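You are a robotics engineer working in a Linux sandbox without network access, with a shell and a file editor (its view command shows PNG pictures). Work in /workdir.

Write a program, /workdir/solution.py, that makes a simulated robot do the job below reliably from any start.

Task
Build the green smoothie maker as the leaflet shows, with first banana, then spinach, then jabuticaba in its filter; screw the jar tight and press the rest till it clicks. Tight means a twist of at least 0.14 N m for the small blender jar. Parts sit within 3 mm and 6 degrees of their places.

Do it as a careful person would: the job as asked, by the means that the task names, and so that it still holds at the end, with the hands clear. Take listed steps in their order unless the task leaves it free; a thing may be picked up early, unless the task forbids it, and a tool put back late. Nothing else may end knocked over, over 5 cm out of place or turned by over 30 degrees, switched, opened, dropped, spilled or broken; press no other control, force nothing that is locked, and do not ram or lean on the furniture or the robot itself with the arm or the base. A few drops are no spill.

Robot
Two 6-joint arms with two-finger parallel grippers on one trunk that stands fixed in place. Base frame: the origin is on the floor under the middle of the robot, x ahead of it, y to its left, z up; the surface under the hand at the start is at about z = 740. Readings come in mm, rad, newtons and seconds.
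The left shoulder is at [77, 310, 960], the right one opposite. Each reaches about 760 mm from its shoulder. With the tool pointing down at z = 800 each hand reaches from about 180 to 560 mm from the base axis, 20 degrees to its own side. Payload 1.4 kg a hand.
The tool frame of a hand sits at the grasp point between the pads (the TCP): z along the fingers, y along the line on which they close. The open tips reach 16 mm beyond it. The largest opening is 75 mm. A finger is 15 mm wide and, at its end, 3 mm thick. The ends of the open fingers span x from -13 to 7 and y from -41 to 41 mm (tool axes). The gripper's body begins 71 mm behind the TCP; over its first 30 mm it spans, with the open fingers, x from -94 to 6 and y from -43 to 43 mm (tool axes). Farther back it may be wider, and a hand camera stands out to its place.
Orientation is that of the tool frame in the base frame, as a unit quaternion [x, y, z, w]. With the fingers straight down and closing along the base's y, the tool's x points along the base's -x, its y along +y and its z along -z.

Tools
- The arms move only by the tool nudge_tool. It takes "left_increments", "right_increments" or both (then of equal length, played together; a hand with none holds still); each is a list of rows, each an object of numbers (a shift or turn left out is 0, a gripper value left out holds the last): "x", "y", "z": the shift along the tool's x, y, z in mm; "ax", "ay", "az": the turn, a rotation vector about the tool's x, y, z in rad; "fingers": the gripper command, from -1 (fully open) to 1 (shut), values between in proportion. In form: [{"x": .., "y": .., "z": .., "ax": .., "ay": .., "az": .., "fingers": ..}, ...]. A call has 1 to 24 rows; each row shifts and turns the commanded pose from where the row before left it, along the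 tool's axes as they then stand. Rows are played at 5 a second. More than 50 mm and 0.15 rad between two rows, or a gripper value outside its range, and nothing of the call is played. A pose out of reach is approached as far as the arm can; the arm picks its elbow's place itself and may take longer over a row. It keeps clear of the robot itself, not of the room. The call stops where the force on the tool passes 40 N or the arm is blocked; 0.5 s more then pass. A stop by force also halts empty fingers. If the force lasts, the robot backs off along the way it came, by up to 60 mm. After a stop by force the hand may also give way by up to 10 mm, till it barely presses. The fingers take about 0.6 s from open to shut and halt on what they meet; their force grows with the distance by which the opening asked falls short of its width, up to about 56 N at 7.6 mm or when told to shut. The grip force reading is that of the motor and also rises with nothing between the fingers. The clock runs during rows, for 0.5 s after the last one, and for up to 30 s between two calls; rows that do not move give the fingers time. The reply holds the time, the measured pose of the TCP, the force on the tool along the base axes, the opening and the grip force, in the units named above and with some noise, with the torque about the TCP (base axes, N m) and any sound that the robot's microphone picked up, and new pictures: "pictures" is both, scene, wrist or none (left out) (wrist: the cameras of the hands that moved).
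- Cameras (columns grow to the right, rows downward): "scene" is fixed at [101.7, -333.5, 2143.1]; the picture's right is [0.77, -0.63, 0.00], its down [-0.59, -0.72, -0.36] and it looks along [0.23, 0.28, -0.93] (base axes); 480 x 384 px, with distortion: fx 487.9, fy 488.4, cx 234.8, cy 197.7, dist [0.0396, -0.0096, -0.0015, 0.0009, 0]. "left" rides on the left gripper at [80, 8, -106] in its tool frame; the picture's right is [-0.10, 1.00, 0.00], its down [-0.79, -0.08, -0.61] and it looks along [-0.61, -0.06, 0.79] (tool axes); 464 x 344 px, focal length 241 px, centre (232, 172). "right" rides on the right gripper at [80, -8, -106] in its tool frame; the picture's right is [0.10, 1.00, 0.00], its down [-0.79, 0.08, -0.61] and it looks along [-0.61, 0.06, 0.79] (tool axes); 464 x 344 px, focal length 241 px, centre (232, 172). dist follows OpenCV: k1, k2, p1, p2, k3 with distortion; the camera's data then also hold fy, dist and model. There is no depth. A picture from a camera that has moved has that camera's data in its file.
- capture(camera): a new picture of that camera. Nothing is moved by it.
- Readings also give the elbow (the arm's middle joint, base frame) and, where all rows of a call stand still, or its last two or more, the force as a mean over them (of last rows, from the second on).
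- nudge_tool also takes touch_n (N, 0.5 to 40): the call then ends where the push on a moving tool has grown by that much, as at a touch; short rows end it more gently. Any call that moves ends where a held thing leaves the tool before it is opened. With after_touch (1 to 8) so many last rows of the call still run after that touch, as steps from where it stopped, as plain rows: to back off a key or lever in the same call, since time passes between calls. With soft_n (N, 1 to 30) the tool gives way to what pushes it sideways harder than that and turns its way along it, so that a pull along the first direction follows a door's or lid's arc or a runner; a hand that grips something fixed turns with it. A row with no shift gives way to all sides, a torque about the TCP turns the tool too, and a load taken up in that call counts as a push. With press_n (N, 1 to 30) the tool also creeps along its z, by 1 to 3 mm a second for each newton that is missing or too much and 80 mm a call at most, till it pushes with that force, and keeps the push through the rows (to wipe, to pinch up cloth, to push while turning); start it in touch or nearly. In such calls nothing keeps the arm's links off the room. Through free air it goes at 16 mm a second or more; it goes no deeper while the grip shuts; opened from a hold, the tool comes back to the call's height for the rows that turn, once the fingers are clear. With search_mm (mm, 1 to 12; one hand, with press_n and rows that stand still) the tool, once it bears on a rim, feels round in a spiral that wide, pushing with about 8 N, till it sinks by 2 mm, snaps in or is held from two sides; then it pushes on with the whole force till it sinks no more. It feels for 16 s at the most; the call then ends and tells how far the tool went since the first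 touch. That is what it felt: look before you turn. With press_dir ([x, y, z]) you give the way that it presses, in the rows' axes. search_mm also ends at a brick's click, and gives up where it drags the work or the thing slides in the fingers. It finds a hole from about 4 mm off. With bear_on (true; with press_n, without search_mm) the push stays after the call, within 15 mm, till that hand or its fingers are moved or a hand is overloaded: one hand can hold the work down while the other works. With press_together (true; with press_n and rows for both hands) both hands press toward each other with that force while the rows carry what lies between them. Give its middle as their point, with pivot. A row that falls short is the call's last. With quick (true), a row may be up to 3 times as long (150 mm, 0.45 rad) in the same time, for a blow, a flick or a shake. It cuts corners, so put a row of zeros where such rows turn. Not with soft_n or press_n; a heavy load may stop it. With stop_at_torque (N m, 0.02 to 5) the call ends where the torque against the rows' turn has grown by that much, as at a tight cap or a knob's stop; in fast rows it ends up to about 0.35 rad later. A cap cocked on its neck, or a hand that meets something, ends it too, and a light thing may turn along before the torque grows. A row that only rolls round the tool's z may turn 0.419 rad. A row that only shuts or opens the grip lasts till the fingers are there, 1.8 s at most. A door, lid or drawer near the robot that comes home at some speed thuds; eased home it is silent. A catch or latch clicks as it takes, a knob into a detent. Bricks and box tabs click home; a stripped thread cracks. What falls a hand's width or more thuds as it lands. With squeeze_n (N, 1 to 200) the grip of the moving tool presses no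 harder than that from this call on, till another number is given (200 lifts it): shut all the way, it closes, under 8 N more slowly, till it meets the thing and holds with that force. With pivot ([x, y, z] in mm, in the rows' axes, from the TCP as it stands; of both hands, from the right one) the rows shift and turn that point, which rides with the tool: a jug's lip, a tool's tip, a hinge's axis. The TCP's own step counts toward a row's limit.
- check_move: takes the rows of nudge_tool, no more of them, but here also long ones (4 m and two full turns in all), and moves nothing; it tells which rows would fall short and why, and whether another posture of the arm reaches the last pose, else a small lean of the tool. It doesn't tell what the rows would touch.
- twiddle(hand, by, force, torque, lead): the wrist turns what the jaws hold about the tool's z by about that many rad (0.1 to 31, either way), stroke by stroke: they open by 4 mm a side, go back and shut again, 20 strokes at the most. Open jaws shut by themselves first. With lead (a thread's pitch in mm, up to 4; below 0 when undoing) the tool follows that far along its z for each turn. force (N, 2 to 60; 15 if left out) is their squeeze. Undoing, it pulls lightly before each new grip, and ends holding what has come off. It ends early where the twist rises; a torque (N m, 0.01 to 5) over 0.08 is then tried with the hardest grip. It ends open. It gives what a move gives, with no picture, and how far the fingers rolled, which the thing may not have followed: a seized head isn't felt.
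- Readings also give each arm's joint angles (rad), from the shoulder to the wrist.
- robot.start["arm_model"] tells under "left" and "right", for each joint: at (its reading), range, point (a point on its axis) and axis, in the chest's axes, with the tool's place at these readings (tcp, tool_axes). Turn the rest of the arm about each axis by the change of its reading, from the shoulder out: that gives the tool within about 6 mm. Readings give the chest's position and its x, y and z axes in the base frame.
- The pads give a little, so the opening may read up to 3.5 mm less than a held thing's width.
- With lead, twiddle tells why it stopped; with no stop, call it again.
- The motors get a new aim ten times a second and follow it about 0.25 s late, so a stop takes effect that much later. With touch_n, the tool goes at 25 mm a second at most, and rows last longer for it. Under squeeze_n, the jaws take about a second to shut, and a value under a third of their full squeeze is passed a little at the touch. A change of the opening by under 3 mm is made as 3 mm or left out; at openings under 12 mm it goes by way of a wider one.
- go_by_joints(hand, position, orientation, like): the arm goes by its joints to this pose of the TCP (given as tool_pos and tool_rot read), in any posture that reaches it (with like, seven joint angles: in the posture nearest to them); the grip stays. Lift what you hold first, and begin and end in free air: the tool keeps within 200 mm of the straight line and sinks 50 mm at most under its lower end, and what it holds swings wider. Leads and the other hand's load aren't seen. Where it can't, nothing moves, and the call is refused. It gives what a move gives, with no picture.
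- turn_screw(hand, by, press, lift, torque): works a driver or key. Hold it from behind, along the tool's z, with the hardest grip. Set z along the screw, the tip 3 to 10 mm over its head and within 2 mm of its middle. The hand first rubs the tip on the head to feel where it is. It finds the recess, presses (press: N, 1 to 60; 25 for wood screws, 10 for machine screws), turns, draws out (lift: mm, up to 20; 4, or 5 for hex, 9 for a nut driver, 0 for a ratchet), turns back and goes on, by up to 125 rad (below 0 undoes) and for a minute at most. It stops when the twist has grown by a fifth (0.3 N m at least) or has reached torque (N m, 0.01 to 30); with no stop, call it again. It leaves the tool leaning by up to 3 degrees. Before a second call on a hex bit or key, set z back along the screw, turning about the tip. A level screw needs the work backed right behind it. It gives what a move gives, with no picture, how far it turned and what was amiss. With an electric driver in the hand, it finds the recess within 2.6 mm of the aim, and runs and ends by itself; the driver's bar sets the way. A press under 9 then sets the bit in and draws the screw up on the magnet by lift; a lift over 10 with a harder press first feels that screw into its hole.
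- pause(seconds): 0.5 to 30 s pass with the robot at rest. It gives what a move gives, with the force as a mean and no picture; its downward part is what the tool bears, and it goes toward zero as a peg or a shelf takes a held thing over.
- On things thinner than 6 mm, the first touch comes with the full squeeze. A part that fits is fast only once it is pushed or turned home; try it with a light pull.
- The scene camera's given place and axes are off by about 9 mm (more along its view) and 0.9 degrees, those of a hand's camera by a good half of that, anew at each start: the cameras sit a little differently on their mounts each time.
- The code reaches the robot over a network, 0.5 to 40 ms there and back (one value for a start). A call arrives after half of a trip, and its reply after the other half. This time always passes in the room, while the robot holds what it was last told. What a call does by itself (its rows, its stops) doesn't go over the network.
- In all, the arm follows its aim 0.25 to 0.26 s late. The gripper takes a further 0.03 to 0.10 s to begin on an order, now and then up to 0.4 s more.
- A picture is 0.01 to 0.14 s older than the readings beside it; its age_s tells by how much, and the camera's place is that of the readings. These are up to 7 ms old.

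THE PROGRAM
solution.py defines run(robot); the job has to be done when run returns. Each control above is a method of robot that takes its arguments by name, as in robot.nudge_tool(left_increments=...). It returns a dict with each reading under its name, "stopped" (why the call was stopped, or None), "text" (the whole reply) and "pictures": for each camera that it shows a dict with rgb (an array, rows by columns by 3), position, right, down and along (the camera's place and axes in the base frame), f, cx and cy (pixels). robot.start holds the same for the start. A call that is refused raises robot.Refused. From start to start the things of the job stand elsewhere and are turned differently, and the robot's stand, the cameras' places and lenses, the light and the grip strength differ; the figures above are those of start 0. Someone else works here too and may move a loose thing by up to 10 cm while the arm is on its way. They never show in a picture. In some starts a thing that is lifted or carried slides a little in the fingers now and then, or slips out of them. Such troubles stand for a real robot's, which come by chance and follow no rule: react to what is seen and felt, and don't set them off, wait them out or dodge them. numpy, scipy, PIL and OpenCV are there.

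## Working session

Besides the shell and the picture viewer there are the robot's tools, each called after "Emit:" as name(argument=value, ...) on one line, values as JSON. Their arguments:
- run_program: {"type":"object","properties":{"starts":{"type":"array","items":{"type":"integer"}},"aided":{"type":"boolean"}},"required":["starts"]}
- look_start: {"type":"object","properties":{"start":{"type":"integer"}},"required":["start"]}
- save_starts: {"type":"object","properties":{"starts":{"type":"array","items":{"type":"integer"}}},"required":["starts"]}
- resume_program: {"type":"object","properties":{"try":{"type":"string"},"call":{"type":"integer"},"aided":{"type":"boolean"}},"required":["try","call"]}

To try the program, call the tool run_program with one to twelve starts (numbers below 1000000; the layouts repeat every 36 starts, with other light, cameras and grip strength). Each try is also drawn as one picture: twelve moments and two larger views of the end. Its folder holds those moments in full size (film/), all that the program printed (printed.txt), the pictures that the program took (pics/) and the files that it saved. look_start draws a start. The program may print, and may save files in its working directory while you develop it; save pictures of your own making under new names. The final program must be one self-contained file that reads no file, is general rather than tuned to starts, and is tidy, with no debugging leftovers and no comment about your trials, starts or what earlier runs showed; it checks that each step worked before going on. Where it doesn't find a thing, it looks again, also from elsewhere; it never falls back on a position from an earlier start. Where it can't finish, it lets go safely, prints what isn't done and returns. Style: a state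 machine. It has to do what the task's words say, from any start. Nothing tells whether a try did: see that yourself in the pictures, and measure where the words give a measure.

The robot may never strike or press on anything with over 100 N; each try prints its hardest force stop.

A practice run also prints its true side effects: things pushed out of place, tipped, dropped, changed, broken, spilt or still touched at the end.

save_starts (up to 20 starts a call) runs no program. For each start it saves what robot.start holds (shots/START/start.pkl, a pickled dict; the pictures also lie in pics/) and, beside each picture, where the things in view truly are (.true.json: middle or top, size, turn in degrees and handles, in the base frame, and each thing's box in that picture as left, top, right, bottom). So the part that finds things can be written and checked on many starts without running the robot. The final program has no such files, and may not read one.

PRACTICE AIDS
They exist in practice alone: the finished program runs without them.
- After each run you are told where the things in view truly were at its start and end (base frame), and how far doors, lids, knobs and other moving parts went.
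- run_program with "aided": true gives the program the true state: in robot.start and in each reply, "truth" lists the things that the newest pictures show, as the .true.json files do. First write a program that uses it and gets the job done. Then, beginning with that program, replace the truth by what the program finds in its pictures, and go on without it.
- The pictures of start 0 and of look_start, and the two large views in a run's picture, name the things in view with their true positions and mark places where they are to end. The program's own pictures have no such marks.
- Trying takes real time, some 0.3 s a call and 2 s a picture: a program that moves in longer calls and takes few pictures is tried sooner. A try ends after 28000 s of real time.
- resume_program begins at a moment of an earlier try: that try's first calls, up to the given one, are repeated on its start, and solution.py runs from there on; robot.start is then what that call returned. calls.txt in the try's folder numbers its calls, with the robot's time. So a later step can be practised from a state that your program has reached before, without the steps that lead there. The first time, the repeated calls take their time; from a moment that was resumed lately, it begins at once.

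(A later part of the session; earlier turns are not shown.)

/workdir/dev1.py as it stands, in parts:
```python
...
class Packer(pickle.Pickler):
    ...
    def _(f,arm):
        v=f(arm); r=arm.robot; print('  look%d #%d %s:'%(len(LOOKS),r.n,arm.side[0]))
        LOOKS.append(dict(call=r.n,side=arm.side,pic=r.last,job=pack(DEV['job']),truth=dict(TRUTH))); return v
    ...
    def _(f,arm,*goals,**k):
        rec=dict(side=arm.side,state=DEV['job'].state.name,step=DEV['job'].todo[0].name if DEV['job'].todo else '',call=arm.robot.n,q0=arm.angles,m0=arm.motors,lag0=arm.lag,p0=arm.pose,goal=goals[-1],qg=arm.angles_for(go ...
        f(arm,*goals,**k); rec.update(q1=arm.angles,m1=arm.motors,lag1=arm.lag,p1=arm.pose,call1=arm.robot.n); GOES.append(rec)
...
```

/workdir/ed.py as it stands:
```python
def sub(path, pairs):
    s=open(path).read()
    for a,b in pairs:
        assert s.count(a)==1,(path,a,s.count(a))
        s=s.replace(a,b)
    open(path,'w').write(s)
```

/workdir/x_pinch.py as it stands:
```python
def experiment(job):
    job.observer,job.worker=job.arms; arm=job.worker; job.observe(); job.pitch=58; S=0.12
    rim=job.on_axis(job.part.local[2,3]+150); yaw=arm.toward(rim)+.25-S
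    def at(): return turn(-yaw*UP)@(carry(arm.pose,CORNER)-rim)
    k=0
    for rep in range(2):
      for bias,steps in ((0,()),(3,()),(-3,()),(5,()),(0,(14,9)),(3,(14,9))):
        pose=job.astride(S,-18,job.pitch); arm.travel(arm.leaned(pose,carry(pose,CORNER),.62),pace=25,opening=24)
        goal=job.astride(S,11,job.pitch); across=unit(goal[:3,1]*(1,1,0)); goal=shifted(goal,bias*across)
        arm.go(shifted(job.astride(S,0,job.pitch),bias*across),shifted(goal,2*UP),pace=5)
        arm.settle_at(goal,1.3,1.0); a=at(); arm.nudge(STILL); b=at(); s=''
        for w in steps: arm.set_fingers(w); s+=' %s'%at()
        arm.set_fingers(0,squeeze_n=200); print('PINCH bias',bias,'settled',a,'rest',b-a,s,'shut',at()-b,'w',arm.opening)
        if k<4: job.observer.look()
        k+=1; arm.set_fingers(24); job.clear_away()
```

```bash
cd /workdir && cat src/e_arm.py && cat dev1.py
```

```text
# ---------------------------------------------------------------- moving an arm

STILL = [{}, {}]
OPEN = 75.0
SHOULDER_RADIUS = 62.0
CAMERA_TILT = 37.7                      # degrees between a hand camera's axis and the fingers
TIP = np.array([2.0, 0.0, 12.0])        # the middle of the fingertips, in the tool's frame
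CORNER = np.array([7.0, 0.0, 15.2])     # their lowest corner when the tool leans

# Balls (tool x, y, z and radius) that fill the camera with its stalk, the gripper's body and the wrist.
HAND = np.array([(80, 0, -106, 22), (40, 0, -115, 14), (-44, 0, -125, 42), (-44, 0, -175, 42), (-44, 0, -225, 42)]
                + [(x, y, -84, 16) for x in (-8, -44, -80) for y in (-38, 0, 38)], float)
# The same for a finger, with y counted from its gripping face.
FINGER_BALLS = ((2, 1.5, 11, 4), (-2, 3, -5, 7), (-10, 4, -25, 12), (-25, 6, -50, 18))


class Trouble(Exception):
    """Something did not go as it should."""


def fingers_for(opening):
    return float(np.clip(1 - 2 * opening / OPEN, -1, 1))


def between(start, goal, share):
    return displaced(start, share * change_between(start, goal))


def fingertips_at(point, yaw, pitch, aside=0.0, ahead=0.0, flare=0.0):
    """The tool pose with the fingertips as low as the point, and so far to its left and ahead of it.

    The flare (rad) suits the fingers to a wall beside the point that widens upward.
    """
    axes = turn(-np.sign(aside) * flare * heading(yaw)) @ leaning(yaw, pitch)
    point = point + aside * heading(yaw + np.pi / 2) + ahead * heading(yaw)
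    return pose_of(axes, point - axes @ TIP * (1, 1, 0) - axes @ CORNER * UP)


def rows_along(poses, times):
    """Rows for nudge_tool that ease along the poses, which take these times (in rows) to reach."""
    count = int(times[-1] + 2.5)
    speeds = np.minimum(np.minimum(np.arange(count) + 1, count - np.arange(count)), 3)
    marks = np.interp(np.cumsum(speeds) / speeds.sum() * times[-1], times, np.arange(len(poses))) * (1 - 1e-9)
    stops = poses[:1] + [between(poses[int(mark)], poses[int(mark) + 1], mark % 1) for mark in marks]
    steps = [change_between(np.eye(4), inverse(start) @ goal) for start, goal in zip(stops, stops[1:])]
    return [dict(zip(("x", "y", "z", "ax", "ay", "az"), step.tolist())) for step in steps]


class Arm(Limb):
    """An arm that is sent to true poses, and exerts forces by bending its soft joints."""
    STICTION = np.array([3, 8, 5, 5, 6, 4]) / 1000                         # rad by which a joint trails its aim
    STIFFNESS = np.array([80, 80, 80, 12, 12, 12]) * 1000.0                # N mm per rad
    FLEX = np.array([0.1, 0.065, 0.16, 0, 0, 0])                           # share by which the links give as well

    def __init__(self, robot, side, slot):
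        super().__init__(side, robot.start, slot)
        self.robot, self.belief, self.picture = robot, None, None
        self.aim, self.effort = self.angles, np.zeros(3)    # what the motors aim at, and the force that this exerts

    def nudge(self, rows, **options):
        for first in range(0, len(rows), 24):
            reply = self.robot.nudge_tool(**{self.side + "_increments": rows[first:first + 24]}, **options)
            for limb in self.belief.limbs:
                before = limb.angles
                limb.read(reply)
                self.belief.note_move(limb, limb.angles - before)
            self.belief.sounds += re.findall("snap|pop", reply.get("heard", ""))
            stopped = reply["stopped"] or next((reply[key] for key in reply if "out of reach" in key), None)
            if stopped:
                for limb in self.belief.limbs if reply["stopped"] else [self]:
                    limb.aim, limb.effort = limb.motors, np.zeros(3)
                raise Trouble(f"the {self.side} arm fell short: {stopped}")

    def angles_for(self, goal, near=None):
        """The joint readings at which the tool truly stands at the goal, and by how much it misses that."""
        near = self.angles if near is None else near
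        link = shifted(goal, -self.shift) @ inverse(self.tool)
        angles, miss = self.chain.solve(link, near + self.error(near), self.error(near))
        return angles - self.error(angles - self.error(near)), miss

    def reaches(self, goal, elbow=0.75):
        """Whether the goal is in reach, with the elbow bent by at least so much."""
        angles, miss = self.angles_for(goal)
        return miss < 0.5 and angles[2] > elbow and (np.abs(angles[:, None] - self.chain.limits) > 0.06).all()

    def toward(self, point, aside=0.0):
        """The yaw at which this arm faces the point, or a place so far to the left of it."""
        way = point - self.chain.points[0]
        return bearing(way) + aside / np.linalg.norm(way[:2])

    def lead(self, angles, force):
        """How far the motors' aim has to lead these joint angles for the fingertips to exert this force."""
        pose, points, axes = self.chain.forward(angles + self.error(angles))
        return np.cross(axes, carry(pose @ self.tool, TIP) - points) @ force / self.STIFFNESS

    @property
    def lag(self):
        """By how much friction keeps the joints from their aim."""
        return self.aim - self.angles - self.lead(self.angles, self.effort)

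    def rows_for(self, aims, pace):
        """The rows that lead the motors' aim along these joint angles, by at most pace mm a row."""
        poses = [self.chain.forward(angles)[0] for angles in aims]
        steps = np.array([change_between(*pair) for pair in zip(poses, poses[1:])])
        lengths = np.c_[np.linalg.norm(steps[:, :3], axis=1), 300 * np.linalg.norm(steps[:, 3:], axis=1),
                        280 * np.abs(np.diff(aims, axis=0))]
        return rows_along(poses, np.r_[0, np.cumsum(lengths.max(1) + 1e-3)] / pace)

    def follow(self, way, pace, opening=None):
        """Moves the joints through these readings."""
        lag, aims = self.lag, [self.aim]
        for angles, ahead in zip([self.angles, *way], way):
            lag = np.clip(lag + 4 * (ahead - angles), -self.STICTION, self.STICTION)
            aims += [at + lag + self.lead(at, self.effort) for at in (angles, ahead)]
        rows = self.rows_for(aims, pace)
        if opening is not None:
            rows[0]["fingers"] = fingers_for(opening)
        self.nudge(rows + STILL)
        if np.abs(aims[-1] - aims[0]).max() > 0.12 and pace > 6:
            self.come_to_rest()
        self.aim = aims[-1]
        self.aim = self.aim - self.lag + np.clip(self.lag, -self.STICTION, self.STICTION)

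    def come_to_rest(self):
        for _ in range(5):
            before = self.angles
            self.nudge([{}])
            if np.abs(self.angles - before).max() < 0.01:
                break

    def way_through(self, goals):
        """The joint readings that lead the tool through these true poses, or None if they leave its reach."""
        way = [self.angles]
        for start, goal in zip((self.pose, *goals), goals):
            count = int(np.linalg.norm(change_between(start, goal) * np.repeat([1, 200], 3)) / 25) + 1
            for share in np.arange(1, count + 1) / count:
                angles, miss = self.angles_for(between(start, goal, share), way[-1])
                if miss > 10:
                    return None
                way.append(angles)
        return way[1:]

    def go(self, *goals, pace=35, opening=None):
        way = self.way_through(goals)
        if way is None:
            raise Trouble(f"the {self.side} arm cannot reach {goals[-1][:3, 3].round()}")
        self.follow(way, pace, opening)

    def swing_wrist(self, point, shift):
        """Shifts a point that rides with the tool by so much, as seen from above, by the wrist's two bends alone."""
        _, points, axes = self.chain.forward(self.angles + self.error(self.angles))
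        slopes = np.cross(axes, point - self.shift - points)[3:5, :2]
        turns = np.linalg.solve(slopes.T, shift)
        turns *= np.abs(turns) * np.linalg.norm(slopes, axis=1) > 0.4
        self.follow([self.angles + np.r_[0, 0, 0, np.clip(turns, -0.025, 0.025), 0]], pace=4)

    def settle(self, point, goal, slack=0.7, leeway=0.0):
        """Brings a point that rides with the tool onto a goal a little below it.

        The big joints stick and slip by millimetres, so the wrist makes up for a small miss sideways.
        """
        local, above = carry(inverse(self.pose), point), shifted(self.pose, goal - point + 3 * UP)
        for attempt in range(14):
            point = carry(self.pose, local)
            miss = goal - point
            aside = np.linalg.norm(miss[:2])
            if (aside > 4 or miss[2] > 2.5 + leeway) and attempt < 6:
                self.go(self.leaned(above, goal + 3 * UP, 0.58), pace=4)
            elif aside > slack and attempt < 10:
                self.swing_wrist(point, miss[:2])
            elif miss[2] < -1.3 - leeway:
                self.go(shifted(self.pose, max(miss[2], -4) * UP), pace=3)
            else:
                break

    def settle_at(self, pose, slack, leeway=0.0):
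        """Brings the fingertips to where they are at this pose."""
        self.settle(carry(self.pose, TIP), carry(pose, TIP), slack, leeway)

    def push(self, newtons, toward=None, along=(), pace=8):
        """Pushes down, or toward a point, till further notice. Meanwhile it may strain along some poses."""
        angles, aims = self.angles, [self.aim]
        for pose in along or [self.pose]:
            angles = self.angles_for(pose, angles)[0]
            force = newtons * (-UP if toward is None else unit(toward - carry(pose, TIP)))
            aims.append(angles + self.lead(angles, force))
        self.nudge(self.rows_for(aims, pace) + STILL)
        self.aim, self.effort = aims[-1], force

    def press(self, newtons):
        """Presses straight down for a moment, from a light touch. A hard press may be cut short as a blocked move."""
        aims = np.linspace(self.aim, self.angles + self.lead(self.angles, -newtons * UP) * (1 + self.FLEX), 7)
        pace = 1.4 * newtons
        with suppress(Trouble):
            self.nudge(self.rows_for(aims, pace) + 2 * STILL + self.rows_for(aims[::-1], pace) + STILL)

    def twist_about(self, point):
        """The anticlockwise torque (N m) on the tool about the vertical through the point."""
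        return (self.torque + np.cross(self.pose[:3, 3] - point, self.force) / 1000)[2]

    def set_fingers(self, opening, **options):
        self.nudge([{"fingers": fingers_for(opening)}] + STILL, **options)

    def look(self):
        """A view: this arm as it stands for a new picture. It shares all later corrections of the arm's errors."""
        self.picture = Picture(self.robot.capture(camera=self.side)["pictures"][self.side])
        for limb in self.belief.limbs:
            self.picture.cover_gripper(inverse(self.camera) @ limb.pose, limb.opening, PALM if limb is self else BODY)
        return copy(self)

    def clearance(self, pose, but=None):
        """How far the hand, with what it holds, would stay from the table, the shoulder and the other parts."""
        half = self.opening / 2
        balls = np.vstack([HAND, [(x, sign * (half + y), z, radius) for x, y, z, radius in FINGER_BALLS for sign in (1, -1)]])
        for part in self.belief.parts.values():
            if part.carrier is self:
                balls = np.vstack([balls, np.pad(carry(part.local, part.shape.rims[::8]), ((0, 0), (0, 1)))])
        points, radii = carry(pose, balls[:, :3]), balls[:, 3]
        gaps = np.minimum(points[:, 2] - np.where(radii > 12, BOARD_Z, TABLE_Z - 5),
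                          np.linalg.norm(points - self.chain.points[1], axis=1) - SHOULDER_RADIUS)
        for part in self.belief.parts.values():
            if part.found and part is not but and part.carrier is not self:
                foot = part.foot
                for radius, top in part.shape.bulk:
                    beyond = np.c_[np.linalg.norm(points[:, :2] - foot[:2], axis=1) - radius, points[:, 2] - foot[2] - top]
                    gaps = np.minimum(gaps, np.linalg.norm(np.maximum(beyond, 0), axis=1) + np.minimum(beyond.max(1), 0))
        return (gaps - radii).min()

    def leaned(self, pose, pivot, elbow=0.75):
        """The pose, with the fingers swung up about the pivot as far as it takes to bring it within reach."""
        poses = (turned_about(pivot, -np.radians(lean) * pose[:3, 1]) @ pose for lean in range(45))
        return next((p for p in poses if self.reaches(p, elbow)), pose)

    def drawn_in(self, pose):
        """The pose, or the nearest one to it toward the shoulder that is in easy reach."""
        back = -heading(self.toward(pose[:3, 3]))
        return next((p for p in (shifted(pose, back * step) for step in range(0, 200, 15)) if self.reaches(p)), pose)

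    def rise(self, height):
        """Lifts the fingertips straight up to this height."""
        for _ in range(3):
            tip = carry(self.pose, CORNER)
            if tip[2] > height - 6:
                break
            lifts = np.linspace(0, height - tip[2], 4)[1:, None] * UP
            self.go(*(self.leaned(shifted(self.pose, lift), tip + lift, 0.62) for lift in lifts), pace=10)

    def travel(self, goal, pace=35, opening=None):
        """Goes to a pose in free air by a way that is in reach and keeps clear of everything known."""
        start, ways = self.pose, []
        ends = [(self.clearance(pose), pose[:3, 3]) for pose in (start, goal)]
        for lift in (None, 0, 40, 90, 150, 220):
            height = max(start[2, 3], goal[2, 3]) + (lift or 0)
            vias = [] if lift is None else [self.drawn_in(shifted(p, UP * (height - p[2, 3]))) for p in (start, goal)]
            stops = [start, *vias, goal]
            if self.way_through(stops[1:]):
                poses = [between(a, b, share) for a, b in zip(stops, stops[1:]) for share in np.linspace(0, 1, 13)]
                wanted = [min(40, *(gap + 0.4 * np.linalg.norm(p[:3, 3] - at) for gap, at in ends)) for p in poses]
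                ways.append((max(want - self.clearance(p) for want, p in zip(wanted, poses)), stops[1:]))
                if ways[-1][0] < 3:
                    break
        lack, stops = min(ways, key=lambda way: way[0], default=(np.inf, None))
        if lack > 25:
            raise Trouble(f"the {self.side} arm has no free way to {goal[:3, 3].round()}")
        self.go(*stops, pace=pace, opening=opening)

    def vantage(self, target, distance, slant, swing=0.0, below=19):
        """A free pose in reach from which the camera has the target so many degrees below its axis.

        The slant is that of the line of sight, in degrees from straight down. The swing (rad) turns
        that line toward the robot's middle.
        """
        yaw = self.toward(target) + (swing if self.side == "right" else -swing)
        for turned, farther, flatter in product((0, 0.5, -0.5), (0, 40, -30), (0, -8, 8, -16, 16, -24, 24, -32, -40)):
            axes = leaning(yaw + turned, slant + flatter + below - CAMERA_TILT)
            eye = target - (distance + farther) * leaning(yaw + turned, slant + flatter)[:, 2]
            pose = pose_of(axes, eye - axes @ self.mount[:3, 3])
            if self.reaches(pose) and self.clearance(pose) > 25:
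                return pose
        return None


# ================================================================ development harness
import pickle, base64, zlib, time, io, traceback
np.set_printoptions(precision=1, suppress=True, linewidth=200)
NAMES={'green motor base':'base','jar pad':'pad','impeller plate':'impeller','gasket':'gasket','filter tube':'filter','banana chunk':'banana','frozen spinach ball':'spinach','frozen jabuticaba':'jabuticaba','drive clutch':'clutch','jar collar':'collar','small blender jar':'jar','black jar lid':'lid','filler cap':'cap'}
GOES=[]; TRUTH={}; CALLS=[]; OUT=[]; LOOKS=[]; MARKS={}; DEV={}
def print(*a,**k):
    OUT.append(' '.join(str(x) for x in a).replace('  ',' ').replace('[ ','['))
def note(s):
    OUT[-1]+=' '+s.replace('  ',' ').replace('[ ','[')
def true_foot(n):
    t=TRUTH[n]; p=np.array(t['centre'],float)-UP*(SHAPES[n].height/2 if n!='base' else -39); a=np.radians(t['yaw'])
    if n=='base': p+=4*heading(a+np.pi/2)
    if n=='jar': p-=19*heading(a)
    return p
class Spy:
    def __init__(s,robot):
        s.r=robot; s.start=robot.start; s.Refused=robot.Refused; s.n=0; s.t=0; s.note(robot.start)
    def note(s,o):
        s.t=o.get('t',s.t)
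        for t in o.get('truth') or []:
            if t['name'] in NAMES:
                n=NAMES[t['name']]; old=true_foot(n) if n in TRUTH else None; TRUTH[n]=dict(t,call=s.n); job=DEV.get('job')
                if old is not None and job and not isinstance(job.parts[n].carrier,Limb) and job.parts[n].carrier is None and np.linalg.norm(true_foot(n)-old)>5:
                    print('!! TRUTH moved',n,old,'->',true_foot(n),'tilt',t['tilt'],'yaw',t['yaw'])
    def __getattr__(s,name):
        f=getattr(s.r,name)
        def call(**kw):
            o=f(**kw); s.n+=1; s.note(o); CALLS.append((s.n,name,kw,{k:v for k,v in o.items() if k not in ('pictures','truth','text')}))
            if name=='capture': s.last=o['pictures'][kw['camera']]
            else:
                extra=[l for l in o['text'].split('\n') if l.strip() and not l.startswith(('left_','right_','t:','chest','left joints','right joints','stops so far','taken'))]
                opts={k:v for k,v in kw.items() if 'increments' not in k}
                if o['stopped'] or opts or extra:
                    side='left' if 'left_increments' in kw else 'right'
                    print('   #%d t%.0f'%(s.n,o['t']),side[0],opts or '','f',np.array(o[side+'_ft_force']),'w',o[side+'_grip_width'],'gf',o[side+'_gripper_force'],'|',' '.join(extra)[:300])
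            return o
        return call
class Packer(pickle.Pickler):
    def persistent_id(s,o):
        if isinstance(o,Spy): return ('robot',)
        if isinstance(o,State): return ('state',o.name)
        if isinstance(o,Step): return ('step',o.name)
        if isinstance(o,Shape): return ('shape',next(n for n,v in SHAPES.items() if v is o))
        if isinstance(o,type) and globals().get(o.__name__) is o and o.__name__ in ('Job','Arm','Belief','Part','Chain'): return ('class',o.__name__)
    def reducer_override(s,o):
        if type(o).__name__ in ('Job','Arm','Belief','Part','Chain'): return (object.__new__,(type(o),),{k:(None if k=='picture' else v) for k,v in o.__dict__.items()})
        return NotImplemented
def pack(job):
    f=io.BytesIO(); Packer(f).dump(job); return zlib.compress(f.getvalue())
def unpack(data,robot=None):
    u=pickle.Unpickler(io.BytesIO(zlib.decompress(data)))
    class U(pickle.Unpickler):
        def persistent_load(s,p): return {'robot':lambda:robot,'state':lambda:State[p[1]],'step':lambda:next(x for x in STEPS if x.name==p[1]),'shape':lambda:SHAPES[p[1]],'class':lambda:globals()[p[1]]}[p[0]]()
    job=U(io.BytesIO(zlib.decompress(data))).load()
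    job.__dict__.setdefault('felt',np.zeros(3)); job.__dict__.setdefault('left_open',0); job.__dict__.setdefault('yaws_tried',[]); job.belief.__dict__.setdefault('sounds',[])
    for n,p in job.parts.items(): q=Part(n,p.slot); p.least_share,p.clear_share,p.least_tint=q.least_share,q.clear_share,q.least_tint
    for a in job.arms: a.offset,a.slope,a.play,a.seat,a.shift=np.split(a.errors,[6,12,18,24])
    for a in job.arms:
        if 'lag' in a.__dict__: a.aim=a.angles+a.__dict__.pop('lag')+a.lead(a.angles,a.effort)
    return job
def wrap(cls,name):
    def deco(g):
        f=getattr(cls,name); setattr(cls,name,lambda *a,**k: g(f,*a,**k))
    return deco
def tell(job,n):
    p=job.parts[n]; t=TRUTH.get(n)
    if not p.found: return
    rel=p.carrier is not None and np.linalg.norm((p.foot-job.base.foot)[:2])<40; h=p.shape.height/2
    c=carry(p.pose,h*UP); c=(carry(inverse(job.base.pose),c) if rel else c)-h*UP
    s='   %s est %s tilt %.1f'%(n,c,tilt_of(p.pose))
    if t and 'base' in TRUTH:
        tf=true_foot(n)-true_foot('base')*rel; s+=' | err %s true tilt %d yaw %d%s'%(c-tf,t['tilt'],t['yaw'],'' if t['call']>=job.robot.n-1 else ' (old)')
    print(s)
def instrument():
    @wrap(Arm,'look')
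    def _(f,arm):
        v=f(arm); r=arm.robot; print('  look%d #%d %s:'%(len(LOOKS),r.n,arm.side[0]))
        LOOKS.append(dict(call=r.n,side=arm.side,pic=r.last,job=pack(DEV['job']),truth=dict(TRUTH))); return v
    @wrap(Arm,'go')
    def _(f,arm,*goals,**k):
        rec=dict(side=arm.side,state=DEV['job'].state.name,step=DEV['job'].todo[0].name if DEV['job'].todo else '',call=arm.robot.n,q0=arm.angles,m0=arm.motors,lag0=arm.lag,p0=arm.pose,goal=goals[-1],qg=arm.angles_for(goals[-1])[0],effort=arm.effort,pace=k.get('pace',35))
        f(arm,*goals,**k); rec.update(q1=arm.angles,m1=arm.motors,lag1=arm.lag,p1=arm.pose,call1=arm.robot.n); GOES.append(rec)
    @wrap(Belief,'fit')
    def _(f,B,view,part,**k):
        s=f(B,view,part,**k); DEV.setdefault('fits',[]).append(s); return s
    @wrap(Belief,'sight')
    def _(f,B,view,part,leeway=3.):
        DEV['fits']=[]; before=inverse(view.camera)@part.pose if part.found else None; ok=f(B,view,part,leeway); F=DEV['fits']
        if F:
            d=np.linalg.norm((inverse(view.camera)@part.pose)[:3,3]-before[:3,3])
            note('%s%s %.2f%s%s'%('' if ok else '-',part.name[:4],F[0].share,'/%.2f'%F[1].share if len(F)>1 and F[1].share>F[0].share+.05 else '','(%.0f)'%d if d>1.5 else ''))
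        return ok
    @wrap(Belief,'search')
    def _(f,B,views,part,h):
        ok=f(B,views,part,h)
        if ok or len(views)>1 or part.found:
            e=part.foot-true_foot(part.name) if ok and part.name in TRUTH else None
            print('   search',part.name,len(views),ok,*(('err',e,'WRONG' if np.linalg.norm(e[:2])>35 else '') if e is not None else ()))
        return ok
    @wrap(Job,'watch')
    def _(f,job,**k):
        ok=f(job,**k); tell(job,job.step.name); return ok
    @wrap(Job,'plan_grip')
    def _(f,job):
        f(job); print('   grip swing %.2f pitch %d aside %.0f place swing %.2f'%(job.yaw-job.worker.toward(job.part.foot,job.aside),job.pitch,job.aside,job.swing)); tell(job,job.step.name)
    @wrap(Belief,'find_bearing')
    def _(f,B,views,part,rods,near=0.,within=np.pi):
        b=f(B,views,part,rods,near,within); print('   bearing',part.name,'near',round(np.degrees(near)),'->',round(np.degrees(wrapped(b))),'true',TRUTH.get(part.name,{}).get('yaw',0)-90*(part.name=='base')); return b
    @wrap(Arm,'twist_about')
    def _(f,arm,p):
        t=f(arm,p); note('tw%.2f'%t); return t
    @wrap(Arm,'press')
    def _(f,arm,n):
        f(arm,n); print('   press',n,arm.side[0])
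    @wrap(Picture,'darkening')
    def _(f,*a):
        t=f(*a); note('dark%.2f'%t); return t
    @wrap(Arm,'settle')
    def _(f,arm,point,goal,slack=.7):
        local=carry(inverse(arm.pose),point); n=arm.robot.n; R=turn(-arm.toward(goal)*UP); f(arm,point,goal,slack); print('   settle',R@(point-goal),'->',R@(carry(arm.pose,local)-goal),arm.robot.n-n)
    @wrap(Job,'stroke')
    def _(f,job,angle):
        t=f(job,angle); job.observer.look() if globals().get('PEEK') else None; j,c=TRUTH.get('jar'),TRUTH.get('collar')
        print('   stroke %.0f pitch %d felt %s screwed %.0f handle %.0f stalled %d'%(np.degrees(angle),job.pitch,job.felt[:2],np.degrees(job.screwed),np.degrees(job.part.yaw),t),*(('true: jar',j['yaw'],'tilt',j['tilt'],j['foot_top_z'][0]-832,'coll',c['yaw'],c['foot_top_z'][0]-832,'base',TRUTH['base']['yaw']) if j and c else ())); return t
    def state(f,job):
        r=job.robot; name='%s %s'%(job.state.name,job.todo[0].name if job.todo else '')
        print('== %s #%d t%.0f try%d'%(name,r.n,r.t,job.tries)); MARKS[r.n,name]=dict(call=r.n,job=pack(job),truth=dict(TRUTH))
        if name.strip()==globals().get('STOP_AT') or r.t>globals().get('STOP_T',1e9): return State.END
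        s=f(job)
        if job.state is State.SURVEY:
            print('   '+' '.join('%s %s'%(n[:4],(p.foot-true_foot(n)).round().astype(int) if p.found and n in TRUTH else p.foot.round() if p.found else 'MISSING') for n,p in job.parts.items()))
        if job.state is State.GRASP and s is State.CARRY: print('   in hand',job.part.local[:3,3],'axis',job.part.local[:3,2]*57.3); tell(job,job.step.name)
        return s
    for st in State:
        if st is not State.END: wrap(Job,st.name.lower())(state)
PEEK=True
def view_of(job,l):
    arm=next(a for a in job.arms if a.side==l['side']); v=copy(arm); v.picture=p=Picture(l['pic'])
    for limb in job.arms: p.cover_gripper(inverse(arm.camera)@limb.pose,limb.opening,PALM if limb is arm else BODY)
    return v
def run(robot):
    r=Spy(robot); t0=time.perf_counter(); instrument()
    if 'SAVED' in globals():
        m=pickle.loads(base64.b64decode(SAVED)); TRUTH.update({**m['truth'],**TRUTH}); r.n=m['call']; job=unpack(m['job'],r)
        for a in job.arms: a.read(r.start)
    else: job=Job(r)
    DEV['job']=job
    try:
        if 'experiment' in globals(): experiment(job)
        else: job.run()
    except Exception: print(traceback.format_exc())
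    finally:
        print('END t%.0f calls %d looks %d real %.0f cpu %.0f'%(r.t,r.n,len(LOOKS),time.perf_counter()-t0,time.process_time()))
        if 'base' in TRUTH:
            for n,t in TRUTH.items(): print('  final',n,true_foot(n)-true_foot('base')*(n!='base'),'tilt',t['tilt'],'yaw',t['yaw'],'@',t['call'])
        if not globals().get('DRY'):
            pickle.dump(GOES,open('goes.pkl','wb')); pickle.dump(LOOKS,open('looks.pkl','wb')); pickle.dump(CALLS,open('calls.pkl','wb')); pickle.dump(MARKS,open('marks.pkl','wb')); open('log.txt','w').write('\n'.join(OUT)+'\n')
```

```bash
cd /workdir && cat src/a_geometry.py && cat mk.py && cat build.sh && cat stop.py
```

```text
"""Builds the smoothie maker of the leaflet, part by part, on its motor base.

All parts are round, so they are found and followed by fitting their known rims to the edges in
the hand cameras' pictures. The same fit tells how far each arm truly lies from its readings.
Lengths are in mm, in the base frame unless a name says otherwise.
"""
import re
from contextlib import suppress
from copy import copy
from dataclasses import dataclass
from enum import Enum, auto
from itertools import product

import cv2
import numpy as np
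from scipy.linalg import block_diag
from scipy.spatial.transform import Rotation

UP = np.array([0.0, 0.0, 1.0])
SIDES = ("left", "right")
TABLE_Z = 740.0
BOARD_Z = 748.0
RIB_Z = 755.0
DECK_Z = 832.0


# ---------------------------------------------------------------- geometry

def unit(v):
    return v / np.maximum(np.linalg.norm(v, axis=-1, keepdims=True), 1e-9)


def turn(rotvec):
    return cv2.Rodrigues(np.asarray(rotvec, float))[0]


def rotvec_of(rotation):
    return Rotation.from_matrix(rotation).as_rotvec()


def pose_of(rotation=np.eye(3), position=(0, 0, 0)):
    pose = np.eye(4)
    pose[:3, :3], pose[:3, 3] = rotation, position
    return pose


def inverse(pose):
    return pose_of(pose[:3, :3].T, -pose[:3, :3].T @ pose[:3, 3])


def carry(pose, points):
    return np.asarray(points, float) @ pose[:3, :3].T + pose[:3, 3]


def shifted(pose, shift):
    return pose_of(pose[:3, :3], pose[:3, 3] + shift)


def turned_about(point, rotvec):
    """The motion that turns everything by rotvec about the point."""
    rotation = turn(rotvec)
    return pose_of(rotation, point - rotation @ point)


def displaced(pose, change):
    """The pose shifted by the first three numbers and turned in place by the last three."""
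    return pose_of(turn(change[3:]) @ pose[:3, :3], pose[:3, 3] + change[:3])


def change_between(start, end):
    return np.r_[end[:3, 3] - start[:3, 3], rotvec_of(end[:3, :3] @ start[:3, :3].T)]


def twist_at(point, axes=np.eye(3)):
    """Maps a shift and a turn at the point, in these axes, to a twist about the origin."""
    return np.block([[axes, np.cross(point, axes.T).T], [np.zeros((3, 3)), axes]])


def heading(yaw):
    return np.array([np.cos(yaw), np.sin(yaw), 0.0])


def bearing(vector):
    return np.arctan2(vector[1], vector[0])


def wrapped(angle):
    return (angle + np.pi) % (2 * np.pi) - np.pi


def tilt_of(pose):
    """Degrees between a part's axis and the vertical."""
    return np.degrees(np.arccos(np.clip(pose[2, 2], -1, 1)))


def leaning(yaw, pitch):
    """Tool axes with the fingers swung from straight down by pitch (degrees) toward yaw (rad)."""
    return turn(yaw * UP) @ turn([0, -np.radians(pitch), 0]) @ np.diag([-1.0, 1.0, -1.0])


class Chain:
    """The kinematics of one arm."""
    JOINTS = [0, 1, 3, 4, 5, 6]
    LEVER = 200.0
    STRAIGHTEST = 0.55      # rad; an elbow that is bent less makes the arm swing

    def __init__(self, model, chest):
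        self.home = np.array(model["at"])[self.JOINTS]
        self.limits = np.array(model["range"])[self.JOINTS]
        self.limits[2, 0] = self.STRAIGHTEST
        self.points = np.array(model["point"])[self.JOINTS] + chest
        self.axes = unit(np.array(model["axis"])[self.JOINTS])
        axes = Rotation.from_matrix(np.array(model["tool_axes"]).T).as_matrix()
        self.tool = pose_of(axes, np.array(model["tcp"]) + chest)

    def forward(self, angles):
        """The tool's pose, and a point on each joint's axis and its direction."""
        pose, points, axes = np.eye(4), [], []
        for point, axis, change in zip(self.points, self.axes, angles - self.home):
            points.append(carry(pose, point))
            axes.append(pose[:3, :3] @ axis)
            pose = pose @ turned_about(point, axis * change)
        return pose @ self.tool, np.array(points), np.array(axes)

    def solve(self, goal, angles, offset):
        """The joint angles nearest to the goal, and by how much they miss it."""
        low, high = self.limits.T + offset
        for _ in range(60):
            pose, points, axes = self.forward(angles)
            miss = change_between(pose, goal) * np.repeat([1, self.LEVER], 3)
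            if np.linalg.norm(miss) < 0.02:
                break
            slopes = np.hstack([np.cross(axes, pose[:3, 3] - points), self.LEVER * axes])
            step = np.linalg.solve(slopes @ slopes.T + 10 * np.eye(6), slopes @ miss)
            slopes[np.where(step < 0, angles <= low, angles >= high)] = 0
            step = np.linalg.solve(slopes @ slopes.T + 10 * np.eye(6), slopes @ miss)
            if np.abs(step).max() < 1e-5:
                break
            angles = np.clip(angles + step * min(1, 0.3 / np.abs(step).max()), low, high)
        return angles, np.linalg.norm(miss)
# mk.py RUNGLOB CALL [exp.py...] : build solution.py that resumes from the (last) mark at that call
import sys,pickle,glob,base64,subprocess
run=glob.glob('runs/%s*'%sys.argv[1])[0]; M=pickle.load(open(run+'/marks.pkl','rb')); k=[k for k in M if k[0]==int(sys.argv[2])][-1]
open('saved.py','w').write('SAVED=%r\n'%base64.b64encode(pickle.dumps(M[k])))
subprocess.run(['./build.sh','dev1.py','saved.py']+sys.argv[3:]); print(run,k)
#!/bin/bash
# build.sh [extra files...] -> solution.py (dev build when extras are given)
cd /workdir; cat src/[a-z]_*.py "$@" > solution.py; cat src/[a-z]_*.py > core.py; python3 -m py_compile solution.py
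STOP_AT='LOCATE filter'
```

```bash
cd /workdir && diff old/v51/f_job.py src/f_job.py; cat t_pinch2.py; cat t_scr.sh
```

```text
54a55
> PINCH_DEPTH = 12.0      # of the fingertips below that rim
103a105
>         self.yaws_tried = []
180c182,183
<         seen = deep = self.part.held and self.off_seat(self.top - 45)[2] < 0
---
>         part, in_place = self.part, False
>         seen = deep = part.held and self.off_seat(self.top - 45)[2] < 0
183,184c186
<             if not self.sight_landmarks(view) and arm is self.observer:
<                 raise Trouble("the base is not seen where it was")
---
>             in_place |= self.sight_landmarks(view)
186c188,190
<             seen |= self.belief.sight(view, self.part, 0 if deep else leeway)
---
>             seen |= self.belief.sight(view, part, 0 if deep or seen and part.pale and not part.held else leeway)
>         if not in_place:
>             raise Trouble("the base is not seen where it was")
309c313,314
<                     merit = free - less - 3 * abs(turned) - 4 * (aside != inner)
---
>                     failed = sum(abs(yaw - tried) < 0.15 for tried in self.yaws_tried)
>                     merit = free - less - 3 * abs(turned) - 4 * (aside != inner) - 2 * failed
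313a319
>         self.yaws_tried.append(self.yaw)
571c577
<         self.left_open, self.tries, self.screwed = self.open_catches, 0, 0.0
---
>         self.left_open, self.tries, self.screwed, self.yaws_tried = self.open_catches, 0, 0.0, []
589c595
<         arm.go(arm.leaned(pose, carry(pose, CORNER), 0.62), pace=25, opening=24)
---
>         arm.travel(arm.leaned(pose, carry(pose, CORNER), 0.62), pace=25, opening=24)
595,597c601,608
<         arm.go(self.astride(0, 4, self.pitch), pace=5)
<         goal = self.astride(0, 7, self.pitch)
<         arm.settle_at(goal, slack=0.9)
---
>         goal = self.astride(0, PINCH_DEPTH, self.pitch)
>         across = unit(goal[:3, 1] * (1, 1, 0))
>         arm.go(self.astride(0, 0, self.pitch), goal, pace=5)
>         arm.come_to_rest()
>         for _ in range(5):
>             miss = carry(goal, TIP) - carry(arm.pose, TIP)
>             if abs(miss @ across) > 0.9 or abs(miss[2]) > 2:
>                 arm.swing_wrist(carry(arm.pose, TIP), miss, np.array([across, UP]))
602d612
<         across = unit(goal[:3, 1] * (1, 1, 0))
627c637
<         arm.rise(jar.foot[2] + jar.shape.height + 18)
---
>         self.clear_away()
716c726
<                     arm.go(shifted(arm.pose, 30 * UP - 90 * heading(arm.toward(tip))), pace=10)
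---
>                     arm.go(*(shifted(arm.pose, up * UP - back * heading(arm.toward(tip))) for back, up in ((10, 10), (90, 40))), pace=10)
import sys,pickle,glob,numpy as np
exec(open('core.py').read()+open('dev1.py').read())
P=__builtins__.print
for g in sys.argv[1:]:
  run=glob.glob('runs/%s*'%g)[0]; M=pickle.load(open(run+'/marks.pkl','rb')); L=pickle.load(open(run+'/looks.pkl','rb'))
  C=[c for c in pickle.load(open(run+'/calls.pkl','rb')) if 'right_increments' in c[2]]
  for i,c in enumerate(C):
    if c[2].get('squeeze_n')==7:
        l=[l for l in L if l['call']<=c[0]][-1]; l2=[l for l in L if l['call']>c[0]][0]; job=unpack(l['job']); arm=job.arms[1]; top=job.on_axis(l['truth']['jar']['foot_top_z'][0]-832+150)
        def at(c):
            arm.read(c[3]); p=carry(arm.pose,CORNER)-top; yaw=bearing(arm.pose[:3,2]); return turn(-yaw*UP)@p,bearing(p),yaw
        j=next(j for j in range(i+2,len(C)) if 'fingers' in C[j][2]['right_increments'][0])
        a,b,e=at(C[i-1]),at(C[i+1]),at(C[j-1])
        P(c[0],'before',a[0],'shut',b[0],'w',C[i+1][3]['right_grip_width'],'end',e[0],'yaw %.0f pos %.0f true %.0f'%(np.degrees(wrapped(b[2]-e[2])),np.degrees(wrapped(a[1]-e[1])),np.degrees(wrapped(np.radians(l['truth']['jar']['yaw']-l2['truth']['jar']['yaw'])))))
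#!/bin/bash
awk '/^== CHECK jar/{on=1} /^== LOCATE filter/{exit} on' runs/$1/log.txt | grep -v "^ look" | sed -e "s/{'squeeze_n': \([0-9]*\)}/sq\1/; s/ true: jar/ J/; s/pitch //; s/ base -.*//; s/ f \[[^]]*\]//; s/ gf [0-9.]* |//; s/the commanded.*//; s/tw0/ /g; s/tw-0/ -/g; s/ t[0-9]* / /; s/  */ /g" | cut -c1-${2:-150}
```

```bash
cd /workdir && python3 - <<'E'
from ed import sub
sub('dev1.py',[("def _(f,arm,point,goal,slack=.7):","def _(f,arm,point,goal,*a,**k):"),("f(arm,point,goal,slack); print","f(arm,point,goal,*a,**k); print")])
E
python3 mk.py 052_start18 363 x_pinch.py
```

```text
runs/052_start18 (363, 'SCREW jar')
```

Emit:
resume_program(try="052_start18", call=363, aided=true)

```text
start 18: the program ran to its end; ended at 729 s after 126 calls; force stops 0; side effects: none; picture: runs/054_start18/film.png
truly, at the start (base frame, mm): green motor base middle [548.0, 59.0, 793.0], turned -97.0 degrees; jar pad middle [467.0, 396.0, 758.0], turned -89.0 degrees; impeller plate middle [360.0, 368.0, 759.0], turned -89.0 degrees; gasket middle [471.0, 261.0, 757.0], turned -89.0 degrees; filter tube middle [473.0, -367.0, 817.0], turned -89.0 degrees; banana chunk middle [344.0, -200.0, 768.0], turned -89.0 degrees; frozen spinach ball middle [346.0, -285.0, 764.0], turned -89.0 degrees; frozen jabuticaba middle [348.0, -370.0, 763.0], turned -89.0 degrees; drive clutch middle [356.0, 233.0, 756.0], turned -89.0 degrees; jar collar middle [575.0, 399.0, 769.0], turned -89.0 degrees; small blender jar middle [550.0, -239.0, 823.0], turned -89.0 degrees; black jar lid middle [579.0, 264.0, 761.0], turned -89.0 degrees; filler cap middle [568.0, -365.0, 762.0], turned -89.0 degrees; beige fruit board middle [451.0, -283.0, 746.0], turned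 -89.0 degrees; grey draining board middle [469.0, 326.0, 747.0], turned -89.0 degrees
truly, at the end (base frame, mm): green motor base middle [548.0, 59.0, 793.0], turned -97.0 degrees; impeller plate middle [551.0, 60.0, 867.0], turned -154.0 degrees; gasket middle [551.0, 60.0, 862.0], turned -137.0 degrees; filter tube middle [473.0, -367.0, 817.0], turned -89.0 degrees; banana chunk middle [344.0, -200.0, 768.0], turned -89.0 degrees; frozen spinach ball middle [346.0, -285.0, 764.0], turned -89.0 degrees; frozen jabuticaba middle [348.0, -370.0, 763.0], turned -89.0 degrees; jar collar middle [551.0, 59.0, 861.0], turned -136.0 degrees; small blender jar middle [537.0, 46.0, 943.0], turned -137.0 degrees; filler cap middle [568.0, -365.0, 762.0], turned -89.0 degrees; grey draining board middle [469.0, 326.0, 747.0], turned -89.0 degrees; blender leaflet middle [798.0, 252.0, 873.0], turned -91.0 degrees
```

```bash
cd /workdir && grep -v "^ *look" runs/054_start18/log.txt | grep -v "final" | cut -c1-170 | head -80
```

```text
  settle [2.6 -1.5 5.1] -> [0.2 1.1 -2.5] 1
  #370 t539 r {'squeeze_n': 200} f [0.2 -0.5 0.3] w 4.3 gf 50.5 | heard: pop
PINCH bias 0 settled [6.4 -46.7 -13.5] rest [0.1 -0.1 0. ] shut [-1.8 1.4 -0.5] w 4.3
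  settle [1. -3.  4.9] -> [0.6 -0.4 0.5] 1
  #380 t554 r {'squeeze_n': 200} f [0.3 -0.1 0.5] w 4.0 gf 51.7 | 
PINCH bias 3 settled [6.6 -45.3 -10.4] rest [-0. 0. -0.] shut [1.3 -1.7 2.4] w 4.0
  settle [-0.3 -0.2 3.8] -> [-1.1 0.3 1.3] 2
  #390 t569 r {'squeeze_n': 200} f [-0.6 0.3 -0.5] w 4.0 gf 51.3 | 
PINCH bias -3 settled [5. -50.2 -9.7] rest [0. 0. 0.] shut [-0.9 0.5 0. ] w 4.0
  settle [0.9 -3.3 5.3] -> [-0.1 0.3 2.3] 2
  #400 t585 r {'squeeze_n': 200} f [0.1 -0.3 0.7] w 3.6 gf 50.4 | 
PINCH bias 5 settled [6. -42.5 -8.7] rest [0. -0. -0.1] shut [-0.2 -3.3 0.8] w 3.6
  settle [0.8 0.3 5.1] -> [-0.3 0.9 0.7] 3
  #413 t605 r {'squeeze_n': 200} f [-0.6 -1.6 0.3] w 3.6 gf 51.3 | 
PINCH bias 0 settled [5.9 -46.9 -10.3] rest [0. 0. 0.] [5.2 -47.8 -11. ] [5.1 -47.3 -9.4] shut [-0.9 -0.4 1.1] w 3.6
  settle [0.3 -3.2 6.5] -> [-0.3 0.2 -3.2] 4
  #426 t625 r {'squeeze_n': 200} f [-1.3 -0.6 -0.4] w 5.0 gf 50.9 | 
PINCH bias 3 settled [5.7 -44.5 -14.2] rest [-0.1 -0.5 0.2] [5.4 -45.1 -13.2] [5.3 -45.2 -13.2] shut [-0.3 -0.1 0.8] w 5.0
  settle [-0.9 -0.2 4.7] -> [-1. -0.7 -0.2] 1
  #435 t640 r {'squeeze_n': 200} f [0.1 0. -0.3] w 4.3 gf 51.0 | 
PINCH bias 0 settled [4.9 -48.2 -11.2] rest [0. 0. 0.] shut [0.4 0.8 0.3] w 4.3
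  settle [-0.7 -1.5 3.9] -> [-0.2 -1.  1.2] 2
  #444 t655 r {'squeeze_n': 200} f [-7.1 -4.2 -0.9] w 4.0 gf 50.9 | 
PINCH bias 3 settled [5.6 -45.7 -9.8] rest [0. 0. 0.] shut [-0.4 -0.9 -0.2] w 4.0
  settle [0.6 -0.9 6.4] -> [0.1 1.2 -0.6] 6
  #457 t678 r {'squeeze_n': 200} f [0. -0.4 0.6] w 4.0 gf 51.2 | 
PINCH bias -3 settled [6.5 -49.6 -11.6] rest [0. 0. 0.] shut [-1.2 -1.4 1.2] w 4.0
  settle [0.6 -0.5 0.8] -> [0.6 -0.5 0.8] 0
  #464 t690 r {'squeeze_n': 200} f [-1.7 -2.2 0.2] w 4.0 gf 51.4 | 
PINCH bias 5 settled [6.5 -43.4 -10.3] rest [0. 0. 0.] shut [0.2 -1.3 -0. ] w 4.0
  settle [-0.4 -1.6 4.4] -> [0.4 -0. -0.6] 3
  #476 t708 r {'squeeze_n': 200} f [0.4 -0.1 1.7] w 4.3 gf 51.0 | 
PINCH bias 0 settled [6.4 -47.8 -11.6] rest [0.1 0.1 -0. ] [6.7 -46.9 -11.5] [6.6 -47. -11.5] shut [0.6 0.1 0.7] w 4.3
  settle [1. -2.1 3.4] -> [-0.5 0.1 0.2] 1
  #486 t725 r {'squeeze_n': 200} f [0.2 0.5 -1.5] w 4.3 gf 51.2 | 
PINCH bias 3 settled [5.5 -44.5 -10.8] rest [-0.1 0.1 -0. ] [4.7 -43.3 -11.3] [5.6 -43.9 -11.1] shut [0.2 -0.5 0. ] w 4.3
END t729 calls 489 looks 5 real 218 cpu 2
```

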